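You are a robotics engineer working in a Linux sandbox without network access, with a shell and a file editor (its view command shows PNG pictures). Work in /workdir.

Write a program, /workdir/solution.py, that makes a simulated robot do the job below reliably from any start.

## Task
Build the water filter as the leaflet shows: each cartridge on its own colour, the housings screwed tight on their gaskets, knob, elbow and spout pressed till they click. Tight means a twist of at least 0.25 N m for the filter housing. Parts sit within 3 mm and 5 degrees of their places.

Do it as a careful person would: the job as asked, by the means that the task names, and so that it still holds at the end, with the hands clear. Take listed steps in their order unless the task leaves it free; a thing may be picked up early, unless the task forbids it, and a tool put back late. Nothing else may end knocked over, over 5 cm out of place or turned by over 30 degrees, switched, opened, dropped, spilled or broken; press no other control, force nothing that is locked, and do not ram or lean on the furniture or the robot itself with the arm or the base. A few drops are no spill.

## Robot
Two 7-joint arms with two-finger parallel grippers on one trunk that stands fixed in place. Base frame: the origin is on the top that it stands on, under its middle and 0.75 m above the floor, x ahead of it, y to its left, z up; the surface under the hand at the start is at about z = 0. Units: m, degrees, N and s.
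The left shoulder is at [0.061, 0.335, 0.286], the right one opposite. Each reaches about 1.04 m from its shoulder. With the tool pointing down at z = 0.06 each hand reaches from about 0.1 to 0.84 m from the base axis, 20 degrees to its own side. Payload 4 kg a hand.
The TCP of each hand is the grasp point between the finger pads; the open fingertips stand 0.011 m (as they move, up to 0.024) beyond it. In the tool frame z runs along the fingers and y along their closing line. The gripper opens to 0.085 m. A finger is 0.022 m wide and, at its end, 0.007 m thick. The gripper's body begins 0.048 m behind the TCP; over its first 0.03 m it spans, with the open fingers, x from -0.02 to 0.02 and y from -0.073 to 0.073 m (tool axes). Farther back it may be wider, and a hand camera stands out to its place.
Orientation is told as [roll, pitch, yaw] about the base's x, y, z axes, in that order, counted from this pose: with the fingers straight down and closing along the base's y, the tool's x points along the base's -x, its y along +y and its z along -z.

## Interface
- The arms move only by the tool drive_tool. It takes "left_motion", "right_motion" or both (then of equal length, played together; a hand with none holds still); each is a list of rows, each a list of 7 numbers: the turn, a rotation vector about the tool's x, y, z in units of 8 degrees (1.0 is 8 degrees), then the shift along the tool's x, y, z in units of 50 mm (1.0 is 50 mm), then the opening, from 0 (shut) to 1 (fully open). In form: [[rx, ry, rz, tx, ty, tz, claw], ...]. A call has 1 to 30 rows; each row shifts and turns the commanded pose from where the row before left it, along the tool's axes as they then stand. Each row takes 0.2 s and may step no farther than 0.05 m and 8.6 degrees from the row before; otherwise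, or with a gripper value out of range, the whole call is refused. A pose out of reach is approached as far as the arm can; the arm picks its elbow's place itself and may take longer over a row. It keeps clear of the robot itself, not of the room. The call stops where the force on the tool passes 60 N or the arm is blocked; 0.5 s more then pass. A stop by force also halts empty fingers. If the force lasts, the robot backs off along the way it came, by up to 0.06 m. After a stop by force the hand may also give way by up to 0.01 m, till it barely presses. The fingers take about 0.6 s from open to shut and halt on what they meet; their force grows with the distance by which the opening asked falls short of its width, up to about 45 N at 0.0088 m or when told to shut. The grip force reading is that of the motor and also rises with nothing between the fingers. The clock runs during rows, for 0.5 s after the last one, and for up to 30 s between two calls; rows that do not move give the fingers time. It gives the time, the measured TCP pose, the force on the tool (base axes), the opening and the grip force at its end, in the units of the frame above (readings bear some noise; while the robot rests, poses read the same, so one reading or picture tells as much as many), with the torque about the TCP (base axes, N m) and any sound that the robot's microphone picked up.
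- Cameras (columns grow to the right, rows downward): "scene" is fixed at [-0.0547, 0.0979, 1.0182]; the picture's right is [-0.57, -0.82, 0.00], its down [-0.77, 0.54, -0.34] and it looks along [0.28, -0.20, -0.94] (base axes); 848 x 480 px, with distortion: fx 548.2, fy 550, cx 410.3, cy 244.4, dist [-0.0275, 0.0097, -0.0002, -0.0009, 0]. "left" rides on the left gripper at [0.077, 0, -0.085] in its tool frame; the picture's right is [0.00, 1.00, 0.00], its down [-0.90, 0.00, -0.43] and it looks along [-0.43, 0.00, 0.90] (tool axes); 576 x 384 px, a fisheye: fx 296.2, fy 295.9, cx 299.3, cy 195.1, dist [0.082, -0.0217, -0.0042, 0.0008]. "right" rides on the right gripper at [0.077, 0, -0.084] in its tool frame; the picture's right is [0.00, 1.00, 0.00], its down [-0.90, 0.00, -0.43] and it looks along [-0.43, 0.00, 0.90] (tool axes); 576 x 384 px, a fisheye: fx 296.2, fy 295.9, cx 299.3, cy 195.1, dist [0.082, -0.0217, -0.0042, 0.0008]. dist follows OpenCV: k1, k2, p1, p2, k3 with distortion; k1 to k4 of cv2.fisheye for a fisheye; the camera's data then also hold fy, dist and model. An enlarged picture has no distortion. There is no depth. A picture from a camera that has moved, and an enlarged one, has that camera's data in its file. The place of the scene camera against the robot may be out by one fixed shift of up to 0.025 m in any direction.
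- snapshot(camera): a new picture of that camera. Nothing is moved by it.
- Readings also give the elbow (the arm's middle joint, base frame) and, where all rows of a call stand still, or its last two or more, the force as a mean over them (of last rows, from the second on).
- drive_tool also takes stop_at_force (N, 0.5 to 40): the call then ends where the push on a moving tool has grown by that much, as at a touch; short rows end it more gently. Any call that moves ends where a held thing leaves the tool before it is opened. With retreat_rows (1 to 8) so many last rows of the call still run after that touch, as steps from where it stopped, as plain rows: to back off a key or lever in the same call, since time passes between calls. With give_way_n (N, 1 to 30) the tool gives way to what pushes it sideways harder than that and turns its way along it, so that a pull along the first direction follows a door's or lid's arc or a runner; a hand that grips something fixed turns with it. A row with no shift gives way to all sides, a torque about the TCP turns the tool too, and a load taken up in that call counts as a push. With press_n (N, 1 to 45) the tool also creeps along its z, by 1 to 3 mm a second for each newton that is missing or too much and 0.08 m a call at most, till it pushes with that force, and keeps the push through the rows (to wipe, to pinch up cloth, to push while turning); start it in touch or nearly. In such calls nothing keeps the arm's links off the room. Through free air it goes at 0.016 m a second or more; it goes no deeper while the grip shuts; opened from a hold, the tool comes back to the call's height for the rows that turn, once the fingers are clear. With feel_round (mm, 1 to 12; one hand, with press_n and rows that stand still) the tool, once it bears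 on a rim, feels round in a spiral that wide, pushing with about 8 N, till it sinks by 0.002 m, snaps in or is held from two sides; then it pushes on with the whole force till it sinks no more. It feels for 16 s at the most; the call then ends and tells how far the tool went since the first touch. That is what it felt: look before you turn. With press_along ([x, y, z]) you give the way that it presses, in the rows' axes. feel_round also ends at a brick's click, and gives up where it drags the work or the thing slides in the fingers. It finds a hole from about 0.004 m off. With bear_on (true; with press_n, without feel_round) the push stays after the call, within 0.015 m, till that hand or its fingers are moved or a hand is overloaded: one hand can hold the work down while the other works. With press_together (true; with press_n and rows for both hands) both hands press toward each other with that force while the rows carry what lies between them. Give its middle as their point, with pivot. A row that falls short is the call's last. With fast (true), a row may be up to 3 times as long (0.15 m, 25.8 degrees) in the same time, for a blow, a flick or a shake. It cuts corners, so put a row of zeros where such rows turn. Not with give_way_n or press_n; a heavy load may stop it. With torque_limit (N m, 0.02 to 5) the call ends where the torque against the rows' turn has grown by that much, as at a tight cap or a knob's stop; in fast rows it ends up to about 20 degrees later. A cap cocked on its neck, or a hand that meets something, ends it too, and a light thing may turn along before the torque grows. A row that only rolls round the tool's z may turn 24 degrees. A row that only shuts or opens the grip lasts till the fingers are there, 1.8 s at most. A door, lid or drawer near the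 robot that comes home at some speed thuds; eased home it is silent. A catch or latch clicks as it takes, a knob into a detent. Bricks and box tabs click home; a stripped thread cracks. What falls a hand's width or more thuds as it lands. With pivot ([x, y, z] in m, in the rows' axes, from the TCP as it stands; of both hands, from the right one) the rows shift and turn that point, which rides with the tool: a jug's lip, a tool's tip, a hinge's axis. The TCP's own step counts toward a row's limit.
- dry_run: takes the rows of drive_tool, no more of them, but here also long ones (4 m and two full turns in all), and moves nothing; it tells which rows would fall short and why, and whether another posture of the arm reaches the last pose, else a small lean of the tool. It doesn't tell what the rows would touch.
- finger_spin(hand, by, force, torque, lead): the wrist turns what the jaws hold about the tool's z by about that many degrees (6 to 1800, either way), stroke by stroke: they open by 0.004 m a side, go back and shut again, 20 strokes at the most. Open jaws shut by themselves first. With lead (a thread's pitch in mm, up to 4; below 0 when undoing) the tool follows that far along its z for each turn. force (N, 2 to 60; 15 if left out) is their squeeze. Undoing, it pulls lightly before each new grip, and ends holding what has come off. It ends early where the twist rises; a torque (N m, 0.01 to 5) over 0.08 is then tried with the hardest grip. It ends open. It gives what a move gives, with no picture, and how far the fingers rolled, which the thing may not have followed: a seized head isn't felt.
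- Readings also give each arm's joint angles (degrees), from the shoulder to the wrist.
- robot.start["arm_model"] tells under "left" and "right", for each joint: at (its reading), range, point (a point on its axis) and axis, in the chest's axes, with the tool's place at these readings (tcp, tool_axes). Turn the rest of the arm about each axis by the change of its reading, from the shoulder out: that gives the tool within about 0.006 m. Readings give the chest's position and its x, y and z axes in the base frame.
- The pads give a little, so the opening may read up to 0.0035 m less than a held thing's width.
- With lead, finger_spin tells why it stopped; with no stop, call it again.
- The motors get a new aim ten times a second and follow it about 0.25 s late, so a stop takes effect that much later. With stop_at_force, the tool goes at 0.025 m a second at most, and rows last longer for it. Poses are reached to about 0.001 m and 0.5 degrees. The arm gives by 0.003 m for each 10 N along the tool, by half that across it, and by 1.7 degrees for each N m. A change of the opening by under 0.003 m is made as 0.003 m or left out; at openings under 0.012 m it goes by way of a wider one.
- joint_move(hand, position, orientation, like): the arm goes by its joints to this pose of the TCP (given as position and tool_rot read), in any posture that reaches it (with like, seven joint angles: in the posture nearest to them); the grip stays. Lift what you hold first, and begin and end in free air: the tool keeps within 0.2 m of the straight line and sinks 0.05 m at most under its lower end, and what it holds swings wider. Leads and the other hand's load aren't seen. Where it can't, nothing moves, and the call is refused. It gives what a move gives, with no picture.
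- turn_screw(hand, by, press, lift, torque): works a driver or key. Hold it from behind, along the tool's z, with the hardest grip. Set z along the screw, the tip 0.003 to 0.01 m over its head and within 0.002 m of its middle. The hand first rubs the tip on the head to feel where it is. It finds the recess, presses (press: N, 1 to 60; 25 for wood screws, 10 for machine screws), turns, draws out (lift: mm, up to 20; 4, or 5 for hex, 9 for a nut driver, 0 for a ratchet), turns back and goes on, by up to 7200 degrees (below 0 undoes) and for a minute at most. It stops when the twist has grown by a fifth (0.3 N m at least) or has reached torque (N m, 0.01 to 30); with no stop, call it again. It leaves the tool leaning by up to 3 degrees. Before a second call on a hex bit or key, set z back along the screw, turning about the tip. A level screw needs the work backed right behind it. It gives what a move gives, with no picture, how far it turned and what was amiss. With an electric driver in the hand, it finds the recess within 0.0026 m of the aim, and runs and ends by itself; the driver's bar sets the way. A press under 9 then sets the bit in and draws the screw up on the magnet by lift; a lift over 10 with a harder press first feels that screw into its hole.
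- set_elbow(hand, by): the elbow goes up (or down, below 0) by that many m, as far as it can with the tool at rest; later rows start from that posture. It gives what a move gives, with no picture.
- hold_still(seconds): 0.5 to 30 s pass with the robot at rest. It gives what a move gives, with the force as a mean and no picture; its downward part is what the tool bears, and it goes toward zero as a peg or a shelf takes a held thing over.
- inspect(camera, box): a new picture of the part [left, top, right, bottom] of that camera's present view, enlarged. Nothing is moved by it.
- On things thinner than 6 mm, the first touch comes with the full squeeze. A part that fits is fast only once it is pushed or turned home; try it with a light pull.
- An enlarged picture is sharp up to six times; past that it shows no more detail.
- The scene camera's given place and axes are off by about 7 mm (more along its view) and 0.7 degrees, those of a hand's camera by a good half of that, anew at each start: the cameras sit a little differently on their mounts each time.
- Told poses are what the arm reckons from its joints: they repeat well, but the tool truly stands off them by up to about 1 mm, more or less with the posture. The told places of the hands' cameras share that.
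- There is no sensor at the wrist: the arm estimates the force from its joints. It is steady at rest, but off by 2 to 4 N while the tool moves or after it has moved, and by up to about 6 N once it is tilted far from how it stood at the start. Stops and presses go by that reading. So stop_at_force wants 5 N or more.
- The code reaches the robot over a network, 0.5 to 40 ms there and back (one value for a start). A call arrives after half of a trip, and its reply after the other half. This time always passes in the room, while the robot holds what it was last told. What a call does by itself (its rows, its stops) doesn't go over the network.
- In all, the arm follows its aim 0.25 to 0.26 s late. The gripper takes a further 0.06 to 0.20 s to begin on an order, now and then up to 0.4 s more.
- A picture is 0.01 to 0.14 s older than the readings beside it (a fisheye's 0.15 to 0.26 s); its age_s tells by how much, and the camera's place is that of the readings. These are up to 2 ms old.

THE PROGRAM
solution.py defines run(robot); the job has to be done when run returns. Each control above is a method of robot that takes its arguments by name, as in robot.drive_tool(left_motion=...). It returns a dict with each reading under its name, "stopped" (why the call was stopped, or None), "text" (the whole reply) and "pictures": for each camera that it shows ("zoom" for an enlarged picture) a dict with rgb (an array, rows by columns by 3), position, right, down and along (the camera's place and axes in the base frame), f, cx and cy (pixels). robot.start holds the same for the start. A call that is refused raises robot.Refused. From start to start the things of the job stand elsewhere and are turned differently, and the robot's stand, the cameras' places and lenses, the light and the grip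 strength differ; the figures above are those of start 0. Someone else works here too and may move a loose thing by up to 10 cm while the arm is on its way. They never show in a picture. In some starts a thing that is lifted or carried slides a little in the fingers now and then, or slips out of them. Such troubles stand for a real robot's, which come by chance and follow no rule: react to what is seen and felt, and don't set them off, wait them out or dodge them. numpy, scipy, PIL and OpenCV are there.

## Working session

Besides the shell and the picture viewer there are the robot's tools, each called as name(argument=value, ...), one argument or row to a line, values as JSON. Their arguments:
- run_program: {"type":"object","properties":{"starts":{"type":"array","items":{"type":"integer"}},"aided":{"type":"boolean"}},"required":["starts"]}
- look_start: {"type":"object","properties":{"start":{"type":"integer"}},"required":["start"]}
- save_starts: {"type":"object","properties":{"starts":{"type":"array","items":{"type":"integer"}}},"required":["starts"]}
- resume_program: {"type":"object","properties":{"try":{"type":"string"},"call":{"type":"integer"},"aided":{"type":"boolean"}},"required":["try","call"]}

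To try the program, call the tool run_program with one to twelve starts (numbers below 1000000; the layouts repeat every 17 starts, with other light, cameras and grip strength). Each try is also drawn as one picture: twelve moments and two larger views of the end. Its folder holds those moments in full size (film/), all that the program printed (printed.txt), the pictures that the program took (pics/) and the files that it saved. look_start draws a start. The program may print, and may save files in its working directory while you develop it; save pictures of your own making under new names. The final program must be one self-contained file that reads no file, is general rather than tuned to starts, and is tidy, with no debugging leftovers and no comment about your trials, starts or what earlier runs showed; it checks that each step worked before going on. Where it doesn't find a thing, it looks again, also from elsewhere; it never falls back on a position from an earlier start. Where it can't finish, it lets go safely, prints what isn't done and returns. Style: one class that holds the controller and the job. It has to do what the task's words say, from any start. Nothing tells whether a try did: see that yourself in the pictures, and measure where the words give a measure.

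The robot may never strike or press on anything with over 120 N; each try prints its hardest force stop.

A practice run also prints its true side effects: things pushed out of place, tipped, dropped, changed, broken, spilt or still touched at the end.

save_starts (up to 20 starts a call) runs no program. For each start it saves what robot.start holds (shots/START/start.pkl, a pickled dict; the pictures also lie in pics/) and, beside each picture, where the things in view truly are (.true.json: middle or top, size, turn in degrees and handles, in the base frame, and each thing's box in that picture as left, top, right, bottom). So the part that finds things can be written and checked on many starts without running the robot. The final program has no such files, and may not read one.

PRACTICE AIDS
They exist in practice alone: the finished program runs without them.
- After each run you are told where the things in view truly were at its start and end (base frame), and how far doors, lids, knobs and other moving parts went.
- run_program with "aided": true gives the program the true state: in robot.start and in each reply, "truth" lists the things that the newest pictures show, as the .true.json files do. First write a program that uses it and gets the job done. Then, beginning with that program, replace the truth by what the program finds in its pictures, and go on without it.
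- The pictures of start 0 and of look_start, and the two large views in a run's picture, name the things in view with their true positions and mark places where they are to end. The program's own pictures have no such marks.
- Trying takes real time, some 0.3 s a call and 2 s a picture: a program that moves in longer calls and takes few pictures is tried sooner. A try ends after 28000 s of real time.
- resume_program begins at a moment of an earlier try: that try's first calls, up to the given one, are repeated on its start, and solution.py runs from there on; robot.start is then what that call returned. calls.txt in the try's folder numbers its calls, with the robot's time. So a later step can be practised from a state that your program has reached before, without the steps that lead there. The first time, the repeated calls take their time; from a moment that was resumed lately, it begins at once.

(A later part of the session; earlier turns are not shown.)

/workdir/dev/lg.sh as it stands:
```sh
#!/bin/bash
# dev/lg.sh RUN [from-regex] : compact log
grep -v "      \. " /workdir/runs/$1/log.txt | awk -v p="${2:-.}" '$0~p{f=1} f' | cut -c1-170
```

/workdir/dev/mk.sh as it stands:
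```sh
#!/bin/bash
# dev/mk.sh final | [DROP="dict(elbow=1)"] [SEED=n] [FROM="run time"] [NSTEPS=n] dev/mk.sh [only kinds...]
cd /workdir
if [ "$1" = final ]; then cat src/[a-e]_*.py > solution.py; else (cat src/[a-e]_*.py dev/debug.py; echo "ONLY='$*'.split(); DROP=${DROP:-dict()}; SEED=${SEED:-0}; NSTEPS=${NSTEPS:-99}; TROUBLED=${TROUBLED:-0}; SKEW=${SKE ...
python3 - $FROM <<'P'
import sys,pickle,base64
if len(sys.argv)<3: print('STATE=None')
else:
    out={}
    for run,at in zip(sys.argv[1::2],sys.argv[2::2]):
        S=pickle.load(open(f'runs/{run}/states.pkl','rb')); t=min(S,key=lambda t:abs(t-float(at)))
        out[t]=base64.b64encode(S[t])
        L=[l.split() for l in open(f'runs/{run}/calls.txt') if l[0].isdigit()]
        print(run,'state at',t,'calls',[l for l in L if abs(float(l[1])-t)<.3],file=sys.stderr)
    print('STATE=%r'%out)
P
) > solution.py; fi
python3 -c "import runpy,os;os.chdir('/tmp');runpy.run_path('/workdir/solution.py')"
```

run_program(
  starts=[109,110,111,112,113,114,115,116,117,118,119,120],
)

```text
start 109: the program ran to its end; ended at 1255 s after 604 calls; force stops 0; side effects: none; picture: runs/043_start109/film.png
truly, at the start (base frame, m): water filter base middle [0.384, -0.154, 0.028], turned -91.0 degrees; housing gasket middle [0.335, 0.071, 0.014], turned -1.0 degrees; sediment cartridge middle [0.236, 0.157, 0.047], turned -1.0 degrees; housing gasket middle [0.336, 0.155, 0.014], turned -1.0 degrees; carbon cartridge middle [0.238, 0.241, 0.047], turned -1.0 degrees; housing gasket middle [0.338, 0.239, 0.014], turned -1.0 degrees; mineral cartridge middle [0.235, 0.073, 0.047], turned -1.0 degrees; filter housing middle [0.256, -0.365, 0.054], turned 179.0 degrees; filter housing middle [0.254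, -0.451, 0.054], turned 179.0 degrees; filter housing middle [0.286, -0.522, 0.032], turned -76.0 degrees; swivel spout middle [0.355, -0.533, 0.073], turned 179.0 degrees; inlet elbow middle [0.357, -0.435, 0.023], turned 179.0 degrees; tap knob middle [0.358, -0.362, 0.015], turned 179.0 degrees; water filter leaflet middle [0.609, -0.178, 0.133], turned -90.0 degrees; filter housing tray middle [0.306, -0.451, 0.011], turned 179.0 degrees; filter cartridge tray middle [0.294, 0.156, 0.006], turned -1.0 degrees
truly, at the end (base frame, m): water filter base middle [0.374, -0.152, 0.028], turned -90.0 degrees; housing gasket middle [0.345, -0.153, 0.031], turned 47.0 degrees; sediment cartridge middle [0.345, -0.065, 0.073], turned -49.0 degrees; housing gasket middle [0.347, -0.241, 0.031], turned -10.0 degrees; carbon cartridge middle [0.346, -0.152, 0.073], turned -30.0 degrees; housing gasket middle [0.345, -0.066, 0.031], turned -45.0 degrees; mineral cartridge middle [0.346, -0.24, 0.073], turned -30.0 degrees; filter housing middle [0.345, -0.064, 0.083], turned -143.0 degrees; filter housing middle [0.346, -0.152, 0.083], turned -64.0 degrees; filter housing middle [0.346, -0.24, 0.083], turned -8.0 degrees; swivel spout middle [0.439, -0.262, 0.1], turned -90.0 degrees; inlet elbow middle [0.423, -0.042, 0.049], turned -89.0 degrees; tap knob middle [0.416, -0.196, 0.053], turned -76.0 degrees
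truly, parts that move: spray bottle trigger turns from 0 (shut) to 20 (open) degrees: -0 at the start, -0 to -0 on the way, -0 at the end
housing: the housing isn't where it was

start 110: the program ran to its end; ended at 1369 s after 676 calls; force stops 0; side effects: none; picture: runs/043_start110/film.png
truly, at the start (base frame, m): water filter base middle [0.309, -0.192, 0.028], turned -93.0 degrees; housing gasket middle [0.294, 0.02, 0.014], turned 3.0 degrees; sediment cartridge middle [0.19, 0.099, 0.047], turned 3.0 degrees; housing gasket middle [0.29, 0.104, 0.014], turned 3.0 degrees; carbon cartridge middle [0.185, 0.183, 0.047], turned 3.0 degrees; housing gasket middle [0.285, 0.188, 0.014], turned 3.0 degrees; mineral cartridge middle [0.194, 0.015, 0.047], turned 3.0 degrees; filter housing middle [0.203, -0.414, 0.054], turned -179.0 degrees; filter housing middle [0.014, -0.427, 0.028], turned -25.0 degrees; filter housing middle [0.089, -0.644, 0.028], turned 95.0 degrees; swivel spout middle [0.307, -0.581, 0.073], turned -179.0 degrees; inlet elbow middle [0.306, -0.483, 0.023], turned -179.0 degrees; tap knob middle [0.305, -0.409, 0.015], turned -179.0 degrees; water filter leaflet middle [0.519, -0.128, 0.133], turned -91.0 degrees; filter housing tray middle [0.256, -0.5, 0.011], turned -179.0 degrees; filter cartridge tray middle [0.248, 0.102, 0.006], turned 3.0 degrees
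truly, at the end (base frame, m): water filter base middle [0.303, -0.193, 0.028], turned -91.0 degrees; housing gasket middle [0.274, -0.192, 0.032], turned 42.0 degrees; sediment cartridge middle [0.277, -0.104, 0.073], turned -25.0 degrees; housing gasket middle [0.273, -0.28, 0.031], turned -103.0 degrees; carbon cartridge middle [0.275, -0.192, 0.073], turned 20.0 degrees; housing gasket middle [0.277, -0.104, 0.031], turned 52.0 degrees; mineral cartridge middle [0.273, -0.28, 0.073], turned 14.0 degrees; filter housing middle [0.275, -0.192, 0.083], turned -83.0 degrees; filter housing middle [0.273, -0.28, 0.083], turned 34.0 degrees; filter housing middle [0.277, -0.104, 0.083], turned 120.0 degrees; swivel spout middle [0.366, -0.304, 0.1], turned -91.0 degrees; inlet elbow middle [0.356, -0.084, 0.049], turned -92.0 degrees; tap knob middle [0.344, -0.238, 0.053], turned -171.0 degrees
truly, parts that move: spray bottle trigger turns from 0 (shut) to 20 (open) degrees: -0 at the start, -0 to -0 on the way, -0 at the end
housing: the housing isn't where it was

start 111: the program ran to its end; ended at 1200 s after 592 calls; force stops 0; side effects: none; picture: runs/043_start111/film.png
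truly, at the start (base frame, m): water filter base middle [0.302, -0.112, 0.028], turned 148.0 degrees; housing gasket middle [0.297, 0.121, 0.014], turned 0.0 degrees; sediment cartridge middle [0.197, 0.205, 0.047], turned 0.0 degrees; housing gasket middle [0.297, 0.205, 0.014], turned 0.0 degrees; carbon cartridge middle [0.197, 0.289, 0.047], turned 0.0 degrees; housing gasket middle [0.297, 0.289, 0.014], turned 0.0 degrees; mineral cartridge middle [0.197, 0.121, 0.047], turned 0.0 degrees; filter housing middle [0.203, -0.319, 0.054], turned 180.0 degrees; filter housing middle [0.186, -0.408, 0.032], turned -97.0 degrees; filter housing middle [0.203, -0.491, 0.054], turned 180.0 degrees; swivel spout middle [0.305, -0.486, 0.073], turned -180.0 degrees; inlet elbow middle [0.305, -0.389, 0.023], turned 180.0 degrees; tap knob middle [0.305, -0.315, 0.015], turned 180.0 degrees; water filter leaflet middle [0.583, -0.084, 0.133], turned -91.0 degrees; filter cartridge tray middle [0.255, 0.205, 0.006], turned 0.0 degrees; spray bottle trigger middle [0.45, -0.748, 0.097], turned to -0.0 degrees (shut 0.0, open 20.0)
truly, at the end (base frame, m): water filter base middle [0.3, -0.113, 0.028], turned 149.0 degrees; housing gasket middle [0.315, -0.091, 0.031], turned -125.0 degrees; sediment cartridge middle [0.391, -0.135, 0.073], turned -61.0 degrees; housing gasket middle [0.39, -0.134, 0.032], turned 16.0 degrees; carbon cartridge middle [0.315, -0.09, 0.073], turned -126.0 degrees; housing gasket middle [0.239, -0.044, 0.031], turned 65.0 degrees; mineral cartridge middle [0.239, -0.045, 0.073], turned 49.0 degrees; filter housing middle [0.39, -0.135, 0.083], turned 145.0 degrees; filter housing middle [0.239, -0.044, 0.083], turned 123.0 degrees; filter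 housing middle [0.315, -0.089, 0.083], turned -139.0 degrees; swivel spout middle [0.172, -0.112, 0.1], turned 148.0 degrees; inlet elbow middle [0.369, -0.213, 0.049], turned 149.0 degrees; tap knob middle [0.241, -0.127, 0.053], turned 179.0 degrees
truly, parts that move: spray bottle trigger turns from 0 (shut) to 20 (open) degrees: -0 at the start, -0 to -0 on the way, -0 at the end

start 112: the program ran to its end; ended at 1219 s after 586 calls; force stops 0; side effects: none; picture: runs/043_start112/film.png
truly, at the start (base frame, m): water filter base middle [0.381, -0.163, 0.028], turned -94.0 degrees; housing gasket middle [0.347, 0.071, 0.014], turned 0.0 degrees; sediment cartridge middle [0.247, 0.155, 0.047], turned 0.0 degrees; housing gasket middle [0.347, 0.155, 0.014], turned 0.0 degrees; carbon cartridge middle [0.247, 0.239, 0.047], turned 0.0 degrees; housing gasket middle [0.347, 0.239, 0.014], turned 0.0 degrees; mineral cartridge middle [0.247, 0.071, 0.047], turned 0.0 degrees; filter housing middle [0.253, -0.369, 0.054], turned 180.0 degrees; filter housing middle [0.247, -0.478, 0.032], turned -73.0 degrees; filter housing middle [0.168, -0.605, 0.028], turned -85.0 degrees; swivel spout middle [0.355, -0.536, 0.073], turned -180.0 degrees; inlet elbow middle [0.355, -0.439, 0.023], turned 180.0 degrees; tap knob middle [0.355, -0.365, 0.015], turned 180.0 degrees; spray bottle trigger middle [0.5, -0.799, 0.097], turned to -0.0 degrees (shut 0.0, open 20.0); filter housing tray middle [0.305, -0.455, 0.011], turned 180.0 degrees; water filter leaflet middle [0.615, -0.141, 0.133], turned -94.0 degrees
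truly, at the end (base frame, m): water filter base middle [0.375, -0.161, 0.028], turned -92.0 degrees; housing gasket middle [0.347, -0.159, 0.031], turned 80.0 degrees; sediment cartridge middle [0.35, -0.071, 0.073], turned -11.0 degrees; housing gasket middle [0.343, -0.247, 0.031], turned -56.0 degrees; carbon cartridge middle [0.347, -0.16, 0.073], turned -31.0 degrees; housing gasket middle [0.349, -0.071, 0.031], turned -82.0 degrees; mineral cartridge middle [0.344, -0.248, 0.073], turned -26.0 degrees; filter housing middle [0.347, -0.16, 0.083], turned -91.0 degrees; filter housing middle [0.344, -0.247, 0.083], turned -172.0 degrees; filter housing middle [0.35, -0.072, 0.083], turned 116.0 degrees; swivel spout middle [0.436, -0.273, 0.1], turned -92.0 degrees; inlet elbow middle [0.429, -0.053, 0.049], turned -93.0 degrees; tap knob middle [0.415, -0.206, 0.053], turned -166.0 degrees
truly, parts that move: spray bottle trigger turns from 0 (shut) to 20 (open) degrees: -0 at the start, -0 to -0 on the way, -0 at the end
housing: the housing isn't where it was

start 113: the program ran to its end; ended at 1309 s after 609 calls; force stops 0; side effects: none; picture: runs/043_start113/film.png
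truly, at the start (base frame, m): water filter base middle [0.298, -0.188, 0.028], turned 25.0 degrees; housing gasket middle [0.296, 0.035, 0.014], turned 5.0 degrees; sediment cartridge middle [0.188, 0.11, 0.047], turned 5.0 degrees; housing gasket middle [0.288, 0.119, 0.014], turned 5.0 degrees; carbon cartridge middle [0.18, 0.193, 0.047], turned 5.0 degrees; housing gasket middle [0.28, 0.203, 0.014], turned 5.0 degrees; mineral cartridge middle [0.196, 0.026, 0.047], turned 5.0 degrees; filter housing middle [0.203, -0.419, 0.054], turned 180.0 degrees; filter housing middle [0.101, -0.543, 0.028], turned -36.0 degrees; filter housing middle [0.217, -0.54, 0.032], turned -54.0 degrees; swivel spout middle [0.305, -0.586, 0.073], turned -180.0 degrees; inlet elbow middle [0.305, -0.489, 0.023], turned 180.0 degrees; tap knob middle [0.305, -0.415, 0.015], turned 180.0 degrees; spray bottle trigger middle [0.45, -0.849, 0.097], turned to -0.0 degrees (shut 0.0, open 20.0); filter cartridge tray middle [0.246, 0.115, 0.006], turned 5.0 degrees; water filter leaflet middle [0.577, -0.237, 0.133], turned -88.0 degrees
truly, at the end (base frame, m): water filter base middle [0.315, -0.217, 0.028], turned 21.0 degrees; housing gasket middle [0.244, -0.276, 0.031], turned -37.0 degrees; sediment cartridge middle [0.243, -0.275, 0.073], turned 46.0 degrees; housing gasket middle [0.324, -0.244, 0.031], turned -83.0 degrees; carbon cartridge middle [0.325, -0.244, 0.073], turned -32.0 degrees; housing gasket middle [0.408, -0.212, 0.031], turned 27.0 degrees; mineral cartridge middle [0.407, -0.212, 0.073], turned -42.0 degrees; filter housing middle [0.325, -0.243, 0.083], turned -111.0 degrees; filter housing middle [0.243, -0.275, 0.083], turned -93.0 degrees; filter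 housing middle [0.407, -0.212, 0.083], turned 93.0 degrees; swivel spout middle [0.394, -0.117, 0.1], turned 21.0 degrees; inlet elbow middle [0.194, -0.21, 0.049], turned 22.0 degrees; tap knob middle [0.341, -0.162, 0.053], turned -79.0 degrees
truly, parts that move: spray bottle trigger turns from 0 (shut) to 20 (open) degrees: -0 at the start, -0 to -0 on the way, -0 at the end
housing: the housing doesn't show on its seat

start 114: the program ran to its end; ended at 1295 s after 602 calls; force stops 0; side effects: none; picture: runs/043_start114/film.png
truly, at the start (base frame, m): water filter base middle [0.356, -0.203, 0.028], turned 10.0 degrees; housing gasket middle [0.34, 0.093, 0.014], turned 1.0 degrees; sediment cartridge middle [0.238, 0.174, 0.047], turned 1.0 degrees; housing gasket middle [0.338, 0.177, 0.014], turned 1.0 degrees; carbon cartridge middle [0.236, 0.258, 0.047], turned 1.0 degrees; housing gasket middle [0.336, 0.261, 0.014], turned 1.0 degrees; mineral cartridge middle [0.24, 0.09, 0.047], turned 1.0 degrees; filter housing middle [0.253, -0.369, 0.054], turned 180.0 degrees; filter housing middle [0.15, -0.476, 0.028], turned 62.0 degrees; filter housing middle [0.314, -0.502, 0.032], turned 16.0 degrees; swivel spout middle [0.355, -0.536, 0.073], turned -180.0 degrees; inlet elbow middle [0.355, -0.439, 0.023], turned 180.0 degrees; tap knob middle [0.355, -0.365, 0.015], turned 180.0 degrees; filter housing tray middle [0.305, -0.455, 0.011], turned 180.0 degrees; water filter leaflet middle [0.633, -0.178, 0.133], turned -89.0 degrees; spray bottle trigger middle [0.5, -0.799, 0.097], turned to -0.0 degrees (shut 0.0, open 20.0)
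truly, at the end (base frame, m): water filter base middle [0.356, -0.203, 0.028], turned 8.0 degrees; housing gasket middle [0.272, -0.243, 0.031], turned -10.0 degrees; sediment cartridge middle [0.273, -0.243, 0.073], turned -130.0 degrees; housing gasket middle [0.359, -0.231, 0.032], turned -53.0 degrees; carbon cartridge middle [0.36, -0.231, 0.073], turned -90.0 degrees; housing gasket middle [0.448, -0.22, 0.031], turned 3.0 degrees; mineral cartridge middle [0.447, -0.218, 0.073], turned -58.0 degrees; filter housing middle [0.36, -0.231, 0.083], turned -165.0 degrees; filter housing middle [0.447, -0.219, 0.083], turned -77.0 degrees; filter housing middle [0.273, -0.243, 0.083], turned -96.0 degrees; swivel spout middle [0.456, -0.123, 0.1], turned 7.0 degrees; inlet elbow middle [0.24, -0.169, 0.049], turned 8.0 degrees; tap knob middle [0.394, -0.155, 0.053], turned 112.0 degrees
truly, parts that move: spray bottle trigger turns from 0 (shut) to 20 (open) degrees: -0 at the start, -0 to -0 on the way, -0 at the end

start 115: the program ran to its end; ended at 1194 s after 586 calls; force stops 0; side effects: none; picture: runs/043_start115/film.png
truly, at the start (base frame, m): water filter base middle [0.411, -0.137, 0.028], turned -84.0 degrees; housing gasket middle [0.347, 0.071, 0.014], turned 0.0 degrees; sediment cartridge middle [0.247, 0.155, 0.047], turned 0.0 degrees; housing gasket middle [0.347, 0.155, 0.014], turned 0.0 degrees; carbon cartridge middle [0.247, 0.239, 0.047], turned 0.0 degrees; housing gasket middle [0.347, 0.239, 0.014], turned 0.0 degrees; mineral cartridge middle [0.247, 0.071, 0.047], turned 0.0 degrees; filter housing middle [0.253, -0.369, 0.054], turned 180.0 degrees; filter housing middle [0.253, -0.455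, 0.054], turned 180.0 degrees; filter housing middle [0.237, -0.612, 0.028], turned -3.0 degrees; swivel spout middle [0.355, -0.536, 0.073], turned -180.0 degrees; inlet elbow middle [0.355, -0.439, 0.023], turned 180.0 degrees; tap knob middle [0.355, -0.365, 0.015], turned 180.0 degrees; filter cartridge tray middle [0.305, 0.155, 0.006], turned 0.0 degrees; filter housing tray middle [0.305, -0.455, 0.011], turned 180.0 degrees; water filter leaflet middle [0.621, -0.168, 0.133], turned -91.0 degrees
truly, at the end (base frame, m): water filter base middle [0.408, -0.138, 0.028], turned -84.0 degrees; housing gasket middle [0.379, -0.141, 0.032], turned 53.0 degrees; sediment cartridge middle [0.37, -0.053, 0.073], turned -29.0 degrees; housing gasket middle [0.388, -0.227, 0.031], turned -60.0 degrees; carbon cartridge middle [0.381, -0.14, 0.073], turned -33.0 degrees; housing gasket middle [0.369, -0.054, 0.031], turned -46.0 degrees; mineral cartridge middle [0.39, -0.227, 0.073], turned -23.0 degrees; filter housing middle [0.37, -0.053, 0.083], turned -53.0 degrees; filter housing middle [0.38, -0.141, 0.083], turned -45.0 degrees; filter housing middle [0.39, -0.228, 0.083], turned -120.0 degrees; swivel spout middle [0.485, -0.239, 0.1], turned -82.0 degrees; inlet elbow middle [0.446, -0.023, 0.049], turned -84.0 degrees; tap knob middle [0.454, -0.177, 0.053], turned -147.0 degrees
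truly, parts that move: spray bottle trigger turns from 0 (shut) to 20 (open) degrees: -0 at the start, -0 to -0 on the way, -0 at the end
housing: it slipped out of the fingers

start 116: the program ran to its end; ended at 1219 s after 572 calls; force stops 0; side effects: none; picture: runs/043_start116/film.png
truly, at the start (base frame, m): water filter base middle [0.29, -0.211, 0.028], turned 33.0 degrees; housing gasket middle [0.295, 0.04, 0.014], turned -1.0 degrees; sediment cartridge middle [0.196, 0.126, 0.047], turned -1.0 degrees; housing gasket middle [0.296, 0.124, 0.014], turned -1.0 degrees; carbon cartridge middle [0.197, 0.21, 0.047], turned -1.0 degrees; housing gasket middle [0.297, 0.208, 0.014], turned -1.0 degrees; mineral cartridge middle [0.195, 0.042, 0.047], turned -1.0 degrees; filter housing middle [0.209, -0.407, 0.054], turned -180.0 degrees; filter housing middle [0.091, -0.544, 0.028], turned 17.0 degrees; filter housing middle [0.251, -0.588, 0.032], turned -67.0 degrees; swivel spout middle [0.311, -0.573, 0.073], turned -180.0 degrees; inlet elbow middle [0.311, -0.476, 0.023], turned -180.0 degrees; tap knob middle [0.311, -0.402, 0.015], turned -180.0 degrees; spray bottle trigger middle [0.45, -0.849, 0.097], turned to -0.0 degrees (shut 0.0, open 20.0); water filter leaflet middle [0.574, -0.179, 0.133], turned -89.0 degrees; filter housing tray middle [0.261, -0.492, 0.011], turned -180.0 degrees
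truly, at the end (base frame, m): water filter base middle [0.289, -0.21, 0.028], turned 32.0 degrees; housing gasket middle [0.228, -0.281, 0.032], turned -27.0 degrees; sediment cartridge middle [0.229, -0.28, 0.073], turned 7.0 degrees; housing gasket middle [0.302, -0.234, 0.031], turned -87.0 degrees; carbon cartridge middle [0.303, -0.234, 0.073], turned 11.0 degrees; housing gasket middle [0.378, -0.188, 0.031], turned -8.0 degrees; mineral cartridge middle [0.378, -0.186, 0.073], turned -58.0 degrees; filter housing middle [0.304, -0.233, 0.083], turned -98.0 degrees; filter housing middle [0.229, -0.28, 0.083], turned -68.0 degrees; filter housing middle [0.378, -0.187, 0.083], turned 70.0 degrees; swivel spout middle [0.347, -0.096, 0.1], turned 32.0 degrees; inlet elbow middle [0.169, -0.225, 0.049], turned 33.0 degrees; tap knob middle [0.304, -0.151, 0.053], turned -43.0 degrees
truly, parts that move: spray bottle trigger turns from 0 (shut) to 20 (open) degrees: -0 at the start, -0 to -0 on the way, -0 at the end

start 117: the program ran to its end; ended at 1239 s after 585 calls; force stops 0; side effects: none; picture: runs/043_start117/film.png
truly, at the start (base frame, m): water filter base middle [0.268, -0.196, 0.028], turned 115.0 degrees; housing gasket middle [0.238, 0.046, 0.014], turned 0.0 degrees; sediment cartridge middle [0.138, 0.131, 0.047], turned 0.0 degrees; housing gasket middle [0.238, 0.13, 0.014], turned 0.0 degrees; carbon cartridge middle [0.139, 0.215, 0.047], turned 0.0 degrees; housing gasket middle [0.239, 0.214, 0.014], turned 0.0 degrees; mineral cartridge middle [0.138, 0.047, 0.047], turned 0.0 degrees; filter housing middle [0.153, -0.419, 0.054], turned 180.0 degrees; filter housing middle [0.14, -0.52, 0.032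], turned -92.0 degrees; filter housing middle [0.112, -0.681, 0.028], turned -82.0 degrees; swivel spout middle [0.255, -0.586, 0.073], turned -180.0 degrees; inlet elbow middle [0.255, -0.489, 0.023], turned 180.0 degrees; tap knob middle [0.255, -0.415, 0.015], turned 180.0 degrees; water filter leaflet middle [0.532, -0.139, 0.133], turned -88.0 degrees; filter housing tray middle [0.205, -0.505, 0.011], turned 180.0 degrees
truly, at the end (base frame, m): water filter base middle [0.267, -0.196, 0.028], turned 115.0 degrees; housing gasket middle [0.291, -0.183, 0.031], turned 27.0 degrees; sediment cartridge middle [0.329, -0.264, 0.073], turned -15.0 degrees; housing gasket middle [0.256, -0.105, 0.031], turned 70.0 degrees; carbon cartridge middle [0.292, -0.184, 0.073], turned 114.0 degrees; housing gasket middle [0.33, -0.264, 0.031], turned 41.0 degrees; mineral cartridge middle [0.254, -0.104, 0.073], turned 10.0 degrees; filter housing middle [0.292, -0.184, 0.083], turned 167.0 degrees; filter housing middle [0.255, -0.104, 0.083], turned 35.0 degrees; swivel spout middle [0.161, -0.123, 0.1], turned 114.0 degrees; inlet elbow middle [0.267, -0.317, 0.049], turned 115.0 degrees; tap knob middle [0.21, -0.173, 0.053], turned -128.0 degrees; blind slat middle [0.68, 0.8, 0.356], turned to -5.0 degrees (shut -5.0, open 75.0); blind slat middle [0.68, 0.8, 0.335], turned to -5.0 degrees (shut -5.0, open 75.0); filter housing tray middle [0.205, -0.505, 0.011], turned 180.0 degrees
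truly, parts that move: blind slat turns from -5 (shut) to 75 (open) degrees: -5 at the start, -5 to -5 on the way, -5 at the end; blind slat turns from -5 (shut) to 75 (open) degrees: -5 at the start, -5 to -5 on the way, -5 at the end; blind slat turns from -5 (shut) to 75 (open) degrees: -5 at the start, -5 to -5 on the way, -5 at the end
housing: the housing isn't where it was

start 118: the program ran to its end; ended at 1186 s after 575 calls; force stops 0; side effects: none; picture: runs/043_start118/film.png
truly, at the start (base frame, m): water filter base middle [0.333, -0.104, 0.028], turned 171.0 degrees; housing gasket middle [0.336, 0.07, 0.014], turned 1.0 degrees; sediment cartridge middle [0.234, 0.152, 0.047], turned 1.0 degrees; housing gasket middle [0.334, 0.154, 0.014], turned 1.0 degrees; carbon cartridge middle [0.232, 0.236, 0.047], turned 1.0 degrees; housing gasket middle [0.332, 0.238, 0.014], turned 1.0 degrees; mineral cartridge middle [0.236, 0.068, 0.047], turned 1.0 degrees; filter housing middle [0.253, -0.369, 0.054], turned 180.0 degrees; filter housing middle [0.135, -0.449, 0.028], turned -123.0 degrees; filter housing middle [0.269, -0.473, 0.032], turned -85.0 degrees; swivel spout middle [0.355, -0.536, 0.073], turned -180.0 degrees; inlet elbow middle [0.355, -0.439, 0.023], turned 180.0 degrees; tap knob middle [0.355, -0.365, 0.015], turned 180.0 degrees; water filter leaflet middle [0.607, -0.167, 0.133], turned -87.0 degrees; spray bottle trigger middle [0.5, -0.799, 0.097], turned to -0.0 degrees (shut 0.0, open 20.0); filter housing tray middle [0.305, -0.455, 0.011], turned 180.0 degrees
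truly, at the end (base frame, m): water filter base middle [0.332, -0.105, 0.028], turned 171.0 degrees; housing gasket middle [0.335, -0.078, 0.031], turned 89.0 degrees; sediment cartridge middle [0.423, -0.092, 0.073], turned -27.0 degrees; housing gasket middle [0.424, -0.092, 0.031], turned 14.0 degrees; carbon cartridge middle [0.336, -0.077, 0.073], turned -57.0 degrees; housing gasket middle [0.248, -0.065, 0.031], turned -71.0 degrees; mineral cartridge middle [0.249, -0.065, 0.073], turned -27.0 degrees; filter housing middle [0.336, -0.078, 0.083], turned -163.0 degrees; filter housing middle [0.249, -0.064, 0.083], turned 15.0 degrees; filter housing middle [0.423, -0.091, 0.083], turned -160.0 degrees; swivel spout middle [0.213, -0.153, 0.1], turned 171.0 degrees; inlet elbow middle [0.433, -0.172, 0.049], turned 171.0 degrees; tap knob middle [0.282, -0.14, 0.053], turned 121.0 degrees
truly, parts that move: spray bottle trigger turns from 0 (shut) to 20 (open) degrees: -0 at the start, -0 to -0 on the way, -0 at the end
housing: the housing isn't where it was

start 119: the program ran to its end; ended at 1237 s after 577 calls; force stops 0; side effects: none; picture: runs/043_start119/film.png
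truly, at the start (base frame, m): water filter base middle [0.334, -0.084, 0.028], turned 14.0 degrees; housing gasket middle [0.342, 0.175, 0.014], turned 1.0 degrees; sediment cartridge middle [0.24, 0.257, 0.047], turned 1.0 degrees; housing gasket middle [0.34, 0.259, 0.014], turned 1.0 degrees; carbon cartridge middle [0.238, 0.341, 0.047], turned 1.0 degrees; housing gasket middle [0.338, 0.343, 0.014], turned 1.0 degrees; mineral cartridge middle [0.242, 0.173, 0.047], turned 1.0 degrees; filter housing middle [0.253, -0.269, 0.054], turned 180.0 degrees; filter housing middle [0.253, -0.355, 0.054], turned 180.0 degrees; filter housing middle [0.289, -0.439, 0.032], turned -166.0 degrees; swivel spout middle [0.355, -0.436, 0.073], turned -180.0 degrees; inlet elbow middle [0.355, -0.339, 0.023], turned 180.0 degrees; tap knob middle [0.355, -0.265, 0.015], turned 180.0 degrees; filter housing tray middle [0.305, -0.355, 0.011], turned 180.0 degrees; water filter leaflet middle [0.608, -0.053, 0.133], turned -87.0 degrees; filter cartridge tray middle [0.298, 0.258, 0.006], turned 1.0 degrees
truly, at the end (base frame, m): water filter base middle [0.332, -0.081, 0.028], turned 14.0 degrees; housing gasket middle [0.425, -0.089, 0.032], turned -133.0 degrees; sediment cartridge middle [0.253, -0.129, 0.073], turned 75.0 degrees; housing gasket middle [0.252, -0.129, 0.031], turned -139.0 degrees; carbon cartridge middle [0.339, -0.108, 0.073], turned 5.0 degrees; housing gasket middle [0.338, -0.11, 0.031], turned -78.0 degrees; mineral cartridge middle [0.424, -0.088, 0.073], turned -28.0 degrees; filter housing middle [0.339, -0.108, 0.083], turned -145.0 degrees; filter housing middle [0.253, -0.129, 0.083], turned -154.0 degrees; filter housing middle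 [0.424, -0.088, 0.083], turned 53.0 degrees; swivel spout middle [0.424, 0.008, 0.1], turned 13.0 degrees; inlet elbow middle [0.214, -0.058, 0.049], turned 13.0 degrees; tap knob middle [0.365, -0.03, 0.053], turned -172.0 degrees
truly, parts that move: spray bottle trigger turns from 0 (shut) to 20 (open) degrees: -0 at the start, -0 to -0 on the way, -0 at the end
housing: the left hand falls short

start 120: the program ran to its end; ended at 1514 s after 755 calls; force stops 0; side effects: none; picture: runs/043_start120/film.png
truly, at the start (base frame, m): water filter base middle [0.297, -0.208, 0.028], turned -160.0 degrees; housing gasket middle [0.287, 0.037, 0.014], turned -1.0 degrees; sediment cartridge middle [0.188, 0.122, 0.047], turned -1.0 degrees; housing gasket middle [0.288, 0.121, 0.014], turned -1.0 degrees; carbon cartridge middle [0.189, 0.206, 0.047], turned -1.0 degrees; housing gasket middle [0.289, 0.205, 0.014], turned -1.0 degrees; mineral cartridge middle [0.187, 0.038, 0.047], turned -1.0 degrees; filter housing middle [0.203, -0.419, 0.054], turned 180.0 degrees; filter housing middle [0.091, -0.475, 0.028], turned 105.0 degrees; filter housing middle [0.225, -0.504, 0.032], turned -120.0 degrees; swivel spout middle [0.305, -0.586, 0.073], turned -180.0 degrees; inlet elbow middle [0.305, -0.489, 0.023], turned 180.0 degrees; tap knob middle [0.305, -0.415, 0.015], turned 180.0 degrees; water filter leaflet middle [0.576, -0.211, 0.133], turned -88.0 degrees; filter housing tray middle [0.255, -0.505, 0.011], turned 180.0 degrees; spray bottle trigger middle [0.45, -0.848, 0.097], turned to -0.0 degrees (shut 0.0, open 20.0)
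truly, at the end (base frame, m): water filter base middle [0.295, -0.205, 0.028], turned -159.0 degrees; housing gasket middle [0.367, -0.148, 0.031], turned 143.0 degrees; sediment cartridge middle [0.368, -0.148, 0.073], turned -87.0 degrees; housing gasket middle [0.202, -0.21, 0.031], turned -96.0 degrees; carbon cartridge middle [0.285, -0.178, 0.073], turned -28.0 degrees; housing gasket middle [0.286, -0.178, 0.031], turned 85.0 degrees; mineral cartridge middle [0.203, -0.21, 0.073], turned 29.0 degrees; filter housing middle [0.285, -0.179, 0.083], turned -146.0 degrees; filter housing middle [0.203, -0.21, 0.083], turned -3.0 degrees; filter housing middle [0.368, -0.148, 0.083], turned 62.0 degrees; swivel spout middle [0.215, -0.305, 0.1], turned -159.0 degrees; inlet elbow middle [0.416, -0.213, 0.049], turned -159.0 degrees; tap knob middle [0.269, -0.26, 0.053], turned -124.0 degrees
truly, parts that move: spray bottle trigger turns from 0 (shut) to 20 (open) degrees: -0 at the start, -0 to -0 on the way, -0 at the end
gasket: the fingers missed it
gasket: the fingers missed it
gasket: it slipped out of the fingers
gasket: the right hand falls short
gasket: the fingers missed it
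```

```bash
cd /workdir; rm -rf /tmp/src_043; cp -r src /tmp/src_043; dev/mk.sh final; for s in $(seq 109 120); do echo -n "$s: tight $(grep -c 'torque asked for' runs/043_start$s/log.txt) clicked $(grep -c 'press clicked' runs/043_start$s/log.txt) strip $(grep -c strip_down runs/043_start$s/log.txt) push $(grep -c push_home runs/043_start$s/log.txt) maxF "; grep -o "F \[[^]]*\]" runs/043_start$s/log.txt | tr -d 'F[],' | awk '{m=sqrt($1*$1+$2*$2+$3*$3); if(m>M)M=m; l=sqrt($1*$1+$2*$2); if(l>L)L=l} END{printf "%.0f lat %.0f\n",M,L}'; done; echo; dev/lg.sh 043_start113 "INSTALL housing" | head -60
```

```text
109: tight 3 clicked 3 strip 1 push 0 maxF 28 lat 7
110: tight 3 clicked 3 strip 0 push 0 maxF 38 lat 7
111: tight 3 clicked 3 strip 1 push 1 maxF 31 lat 10
112: tight 3 clicked 3 strip 0 push 1 maxF 35 lat 6
113: tight 3 clicked 3 strip 0 push 0 maxF 37 lat 7
114: tight 3 clicked 3 strip 0 push 0 maxF 40 lat 7
115: tight 3 clicked 3 strip 1 push 0 maxF 43 lat 15
116: tight 3 clicked 3 strip 0 push 0 maxF 40 lat 10
117: tight 3 clicked 3 strip 2 push 0 maxF 27 lat 5
118: tight 3 clicked 3 strip 1 push 0 maxF 24 lat 6
119: tight 3 clicked 3 strip 1 push 0 maxF 26 lat 6
120: tight 3 clicked 3 strip 0 push 0 maxF 34 lat 9

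 590.7 INSTALL housing
 590.7   plan housing right cost 0.1 tilt 7 w 0.055 [ 0.4107 -0.31    0.0493] lean 0 
 599.1    follow housing #70 0.58 True d (-0.0 0.1 -0.1|-0.1 -0.0 -0.0)
 604.3    follow housing #71 0.57 True d (-0.1 -0.1 0.1|0.0 -0.1 -0.0)
 607.8   insert
 613.2    load #72 0.45 True d (0.1 -0.1 0.1|-0.0 0.2 0.0)
 613.2    follow base #73 0.59 True d (-0.1 0.2 0.0|-0.0 -0.0 -0.0)
 620.1    load #74 0.46 True d (-0.1 0.0 -0.0|-0.0 -0.1 0.0)
 620.1    follow base #75 0.65 True d (8.8 4.1 -0.2|-0.0 -0.0 -0.0)
 647.6    follow base #76 0.52 True d (-0.0 0.0 0.0|0.0 -0.0 0.0)
 647.6    forget housing [ 0.3176 -0.2097  0.0891]
 647.6 !! housing: the housing doesn't show on its seat
 647.6   find_base
 662.0    follow base #78 0.00 False d (0.0 0.0 0.0|0.0 -0.0 -0.0)
 684.4   found housing [ 0.3256 -0.246   0.0907] lean 0 0.46  pic 68
 695.8    locate #87 0.00 True [ 0.3254 -0.2459  0.0917] lean 0 d (-0.2 0.1 1.0|-0.1 -0.1 1.9)
 695.8   screw
 703.8    follow housing #88 0.50 True d (-0.9 0.1 -1.0|-0.2 -0.3 0.0)
 709.5    follow housing #89 0.40 True d (-0.4 -0.1 0.6|-0.1 0.2 -0.0)
 830.2    follow base #90 0.61 True d (0.3 -0.1 -0.1|-0.0 -0.0 0.1)
 830.2    examine #91 0.47 (-0.4 0.7 33.2|-0.1 -0.1 0.0) lean 0.1 True
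 830.2 INSTALL housing
 830.2   plan housing right cost 5.9 tilt 26 w 0.055 [ 0.1011 -0.5429  0.027 ] lean 90 
 847.7    follow housing #92 0.55 True d (-0.5 -0.2 0.6|-0.1 -0.1 0.0)
 852.7    follow housing #93 0.68 True d (-0.0 -0.2 -0.2|0.1 0.2 0.1)
 858.5   insert
 870.6    load #94 0.54 True d (-0.3 -0.0 0.3|0.1 -0.2 -0.1)
 870.6    follow base #95 0.68 True d (0.2 -0.1 -0.0|0.0 0.0 0.0)
 876.4    load #96 0.59 True d (0.0 -0.2 -0.2|-0.0 0.1 0.1)
 876.4    follow base #97 0.67 True d (-0.3 0.3 -0.2|-0.0 -0.0 -0.2)
 885.7    follow base #98 0.56 True d (-0.1 0.1 -0.1|-0.0 -0.0 -0.1)
 885.7    examine #99 0.44 (-0.4 0.4 42.3|-0.0 0.2 -0.0) lean 0.2 False
 885.7   screw
 897.5    follow housing #100 0.46 True d (-0.7 -0.5 -1.0|-0.3 -0.2 0.0)
 902.0    follow housing #101 0.47 True d (-0.1 0.1 0.1|0.0 -0.0 0.0)
1032.3    follow base #102 0.73 True d (-0.9 0.7 0.2|0.0 -0.0 -0.3)
1032.3    examine #103 0.51 (1.0 0.2 33.5|-0.4 -0.8 0.0) lean 0.9 True
1032.3 INSTALL housing
1032.3   plan housing right cost 7.1 tilt 26 w 0.055 [ 0.2177 -0.5394  0.0312] lean 90 
1048.6    follow housing #104 0.56 True d (0.6 -0.2 0.5|0.0 -0.1 -0.2)
1054.3    follow housing #105 0.60 True d (-0.1 -0.2 -0.2|-0.0 0.2 0.0)
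1058.6   insert
1071.5    load #106 0.48 True d (-0.1 -0.0 0.2|0.1 0.1 -0.1)
1071.5    follow base #107 0.62 True d (-6.1 0.2 0.0|0.0 -0.0 -0.7)
1079.2    load #108 0.50 True d (-0.2 -0.3 0.2|0.1 0.0 -0.1)
1079.2    follow base #109 0.42 True d (5.9 -0.4 -0.7|-0.0 0.0 0.4)
1087.6    follow base #110 0.32 True d (-0.8 0.8 0.4|-0.0 0.0 0.8)
1087.6    examine #111 0.52 (0.6 -1.2 42.3|0.6 0.2 -101.0) lean 0.5 False
1087.6   screw
1094.8    follow housing #112 0.60 True d (0.2 -0.5 -1.4|0.2 -0.1 0.0)
1099.9    follow housing #113 0.52 True d (-0.2 -0.3 0.2|0.0 -0.0 0.0)
1230.8    follow base #114 0.63 True d (1.0 0.7 0.0|0.0 -0.0 -0.1)
1230.8    examine #115 0.50 (-0.2 -0.3 32.6|0.1 -0.1 0.0) lean 0.1 True
1230.8 INSTALL spout
1230.8   plan spout right cost 1.2 tilt 9 w 0.009 [ 0.3053 -0.5855  0.0724] lean 3 
1238.2    follow spout #116 0.47 True d (1.3 0.2 0.1|-0.2 -0.0 -0.1)
1248.3    follow spout #117 0.41 True d (-0.6 -0.4 -0.0|0.1 -0.1 -0.0)
1254.9    follow spout #118 0.39 True d (-0.2 -0.2 0.1|0.1 0.2 0.0)
1258.2   draw_out
1262.2    follow holder #119 0.68 True d (0.5 -0.2 -0.0|0.0 0.0 0.0)
```

```bash
cd /workdir; dev/lg.sh 043_start120 "INSTALL gasket" | grep -v "follow base\|find_base\|follow tray" | head -75
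```

```text
 227.4 INSTALL gasket
 227.4   plan gasket left cost 1.5 tilt 0 w 0.006 [0.2878 0.0363 0.0118] lean 0 
 244.2    follow gasket #19 0.66 True d (-0.1 1.1 1.2|0.1 0.2 0.0)
 249.8    follow gasket #20 0.70 True d (0.0 0.1 0.2|-0.1 -0.2 -0.0)
 254.2    forget gasket [0.2878 0.0374 0.0132]
 254.2 !! gasket: the fingers missed it
 267.0    forget gasket [0.2889 0.1206 0.0116]
 267.0    forget cartridge [0.1879 0.122  0.0436]
 267.0    forget cartridge [0.1889 0.2068 0.0424]
 267.0    forget cartridge [0.1872 0.0374 0.0434]
 267.0   found gasket [0.2976 0.1252 0.0063] lean 0 0.77  pic 28
 277.7    locate #30 0.71 True [0.2974 0.1238 0.0124] lean 0 d (-0.1 -1.4 6.1|-0.7 -0.4 -0.0)
 277.7   found gasket [0.3046 0.0586 0.0032] lean 22 0.77  pic 28
 285.7    locate #32 0.70 True [0.3042 0.0588 0.0096] lean 9 d (-0.5 0.2 6.4|-31.6 0.6 -1.2)
 285.7   found cartridge [0.1983 0.0346 0.0432] lean 0 0.68 [-0.5876 -0.752   1.3992] pic 28
 297.3    locate #41 0.00 True [0.199  0.0345 0.046 ] lean 0 d (0.7 -0.1 2.8|-0.1 -0.0 0.0)
 297.3   found cartridge [0.1929 0.204  0.0428] lean 0 0.68 [ 0.1033 -0.1581  1.0253] pic 28
 305.9    locate #44 0.00 True [0.1936 0.203  0.0458] lean 0 d (0.7 -1.0 3.0|-0.0 -0.1 -0.0)
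 305.9   found cartridge [0.1963 0.1188 0.0448] lean 0 0.67 [ 0.6737 -0.9933  1.2431] pic 28
 312.7    locate #47 0.00 True [0.1966 0.1187 0.0457] lean 0 d (0.3 -0.1 0.8|-0.0 0.1 0.0)
 312.7   plan gasket left cost 1.6 tilt 0 w 0.006 [0.2974 0.1238 0.0124] lean 0 
 320.9    follow gasket #48 0.68 True d (0.2 0.5 0.4|0.4 0.2 0.0)
 325.5    follow gasket #49 0.69 True d (-0.1 -0.0 -0.0|0.2 0.1 0.0)
 331.3   insert
 338.4    load #50 0.56 True d (-0.4 0.3 -0.1|0.2 -0.1 -0.4)
 343.0    load #52 0.62 True d (0.0 -0.1 0.1|-0.1 0.1 0.0)
 353.0    examine #55 0.73 (-0.1 -0.7 29.5|0.4 0.3 -0.0) lean 0.5 False
 353.0 INSTALL gasket
 353.0   plan gasket right cost 1.0 tilt 0 w 0.006 [0.2901 0.2049 0.0119] lean 0 
 375.0    follow gasket #56 0.65 True d (2.9 2.2 1.0|0.0 -0.1 -0.0)
 378.8    follow gasket #57 0.67 True d (0.1 -0.1 0.1|0.1 0.2 0.0)
 383.8   insert
 393.3    load #58 0.58 True d (-0.1 0.3 -0.2|0.5 -0.1 -0.0)
 399.0    load #60 0.58 True d (-0.3 -0.1 0.1|-0.2 0.4 -0.3)
 407.2    examine #63 0.68 (-1.1 0.3 29.2|0.4 -0.7 0.0) lean 0.8 False
 407.2 INSTALL gasket
 407.2   plan gasket right cost 1.7 tilt 9 w 0.006 [0.3042 0.0588 0.0096] lean 9 
 416.7    follow gasket #64 0.69 True d (-0.6 -1.0 0.3|-0.6 0.4 -0.0)
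 420.7    follow gasket #65 0.66 True d (0.3 -0.2 0.1|-0.2 -0.1 0.0)
 427.8    forget gasket [0.3039 0.0577 0.0099]
 427.8 !! gasket: the fingers missed it
 450.4   found gasket [0.305  0.0565 0.0081] lean 18 0.78  pic 52
 459.3    locate #73 0.72 True [0.3045 0.0573 0.0094] lean 10 d (-0.4 0.9 1.3|-28.0 -2.6 -12.5)
 459.3   plan gasket right cost 1.9 tilt 9 w 0.006 [0.3045 0.0573 0.0094] lean 9 
 475.5    follow gasket #74 0.69 True d (-1.0 -0.3 0.4|-0.1 -0.1 0.0)
 479.5    follow gasket #75 0.66 True d (0.1 -0.1 0.1|-0.0 -0.0 0.0)
 486.4    forget gasket [0.3029 0.0559 0.0201]
 487.7 !! gasket: it slipped out of the fingers
 507.1    forget cartridge [0.199  0.0345 0.046 ]
 507.1   found gasket [0.2954 0.0627 0.0036] lean 8 0.80  pic 58
 517.5    locate #83 0.68 True [0.2965 0.0616 0.0099] lean 10 d (1.1 -1.1 6.3|-1.0 -0.8 0.4)
 517.5   found cartridge [0.1975 0.0309 0.0429] lean 0 0.66 [-0.6636 -0.7115  1.2649] pic 58
 529.5    locate #92 0.00 True [0.1993 0.0308 0.0453] lean 0 d (1.8 -0.1 2.3|-0.0 -0.3 0.0)
 529.5   plan gasket right cost 2.9 tilt 9 w 0.006 [0.2965 0.0616 0.0099] lean 9 
 545.5    follow gasket #93 0.63 True d (-0.4 -1.3 0.2|-0.3 -0.1 -0.0)
 550.5    follow gasket #94 0.64 True d (-0.1 -0.1 -0.3|-0.0 0.2 -0.0)
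 552.0 !! gasket: the right hand falls short
 567.7   plan gasket right cost 4.7 tilt 10 w 0.006 [0.2961 0.0603 0.0098] lean 10 
 584.0    follow gasket #96 0.68 True d (-0.3 0.2 0.4|0.0 -0.3 0.0)
 588.0    follow gasket #97 0.63 True d (-0.1 0.2 -0.1|-0.0 0.1 -0.0)
 595.3    forget gasket [0.2957 0.0607 0.01  ]
 595.3 !! gasket: the fingers missed it
 615.8    forget cartridge [0.1966 0.1187 0.0457]
 615.8   found gasket [0.2985 0.0622 0.008 ] lean 8 0.79  pic 69
 625.0    locate #105 0.67 True [0.2982 0.0623 0.0133] lean 1 d (-0.3 0.1 5.3|-7.3 -5.2 -5.8)
 625.0   found cartridge [0.1986 0.1149 0.0455] lean 0 0.66 [ 0.649  -0.9383  1.2736] pic 69
 637.4    locate #114 0.00 True [0.1987 0.1152 0.0461] lean 0 d (0.1 0.3 0.6|-0.0 -0.1 -0.0)
 637.4   plan gasket left cost 0.9 tilt 0 w 0.006 [0.2982 0.0623 0.0133] lean 0 
 649.1    follow gasket #115 0.72 True d (0.5 0.1 -0.3|-0.9 1.0 -0.0)
 653.7    follow gasket #116 0.71 True d (0.1 0.0 -0.2|0.2 -0.1 0.0)
 660.0   insert
 667.9    load #117 0.59 True d (0.5 0.2 0.0|0.0 -1.1 0.6)
 672.6    load #119 0.61 True d (-0.3 -0.2 0.2|-0.5 -0.5 -0.2)
 682.4    examine #122 0.69 (0.9 -0.3 29.7|-0.1 0.2 -0.0) lean 0.2 False
 682.4 INSTALL cartridge
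```

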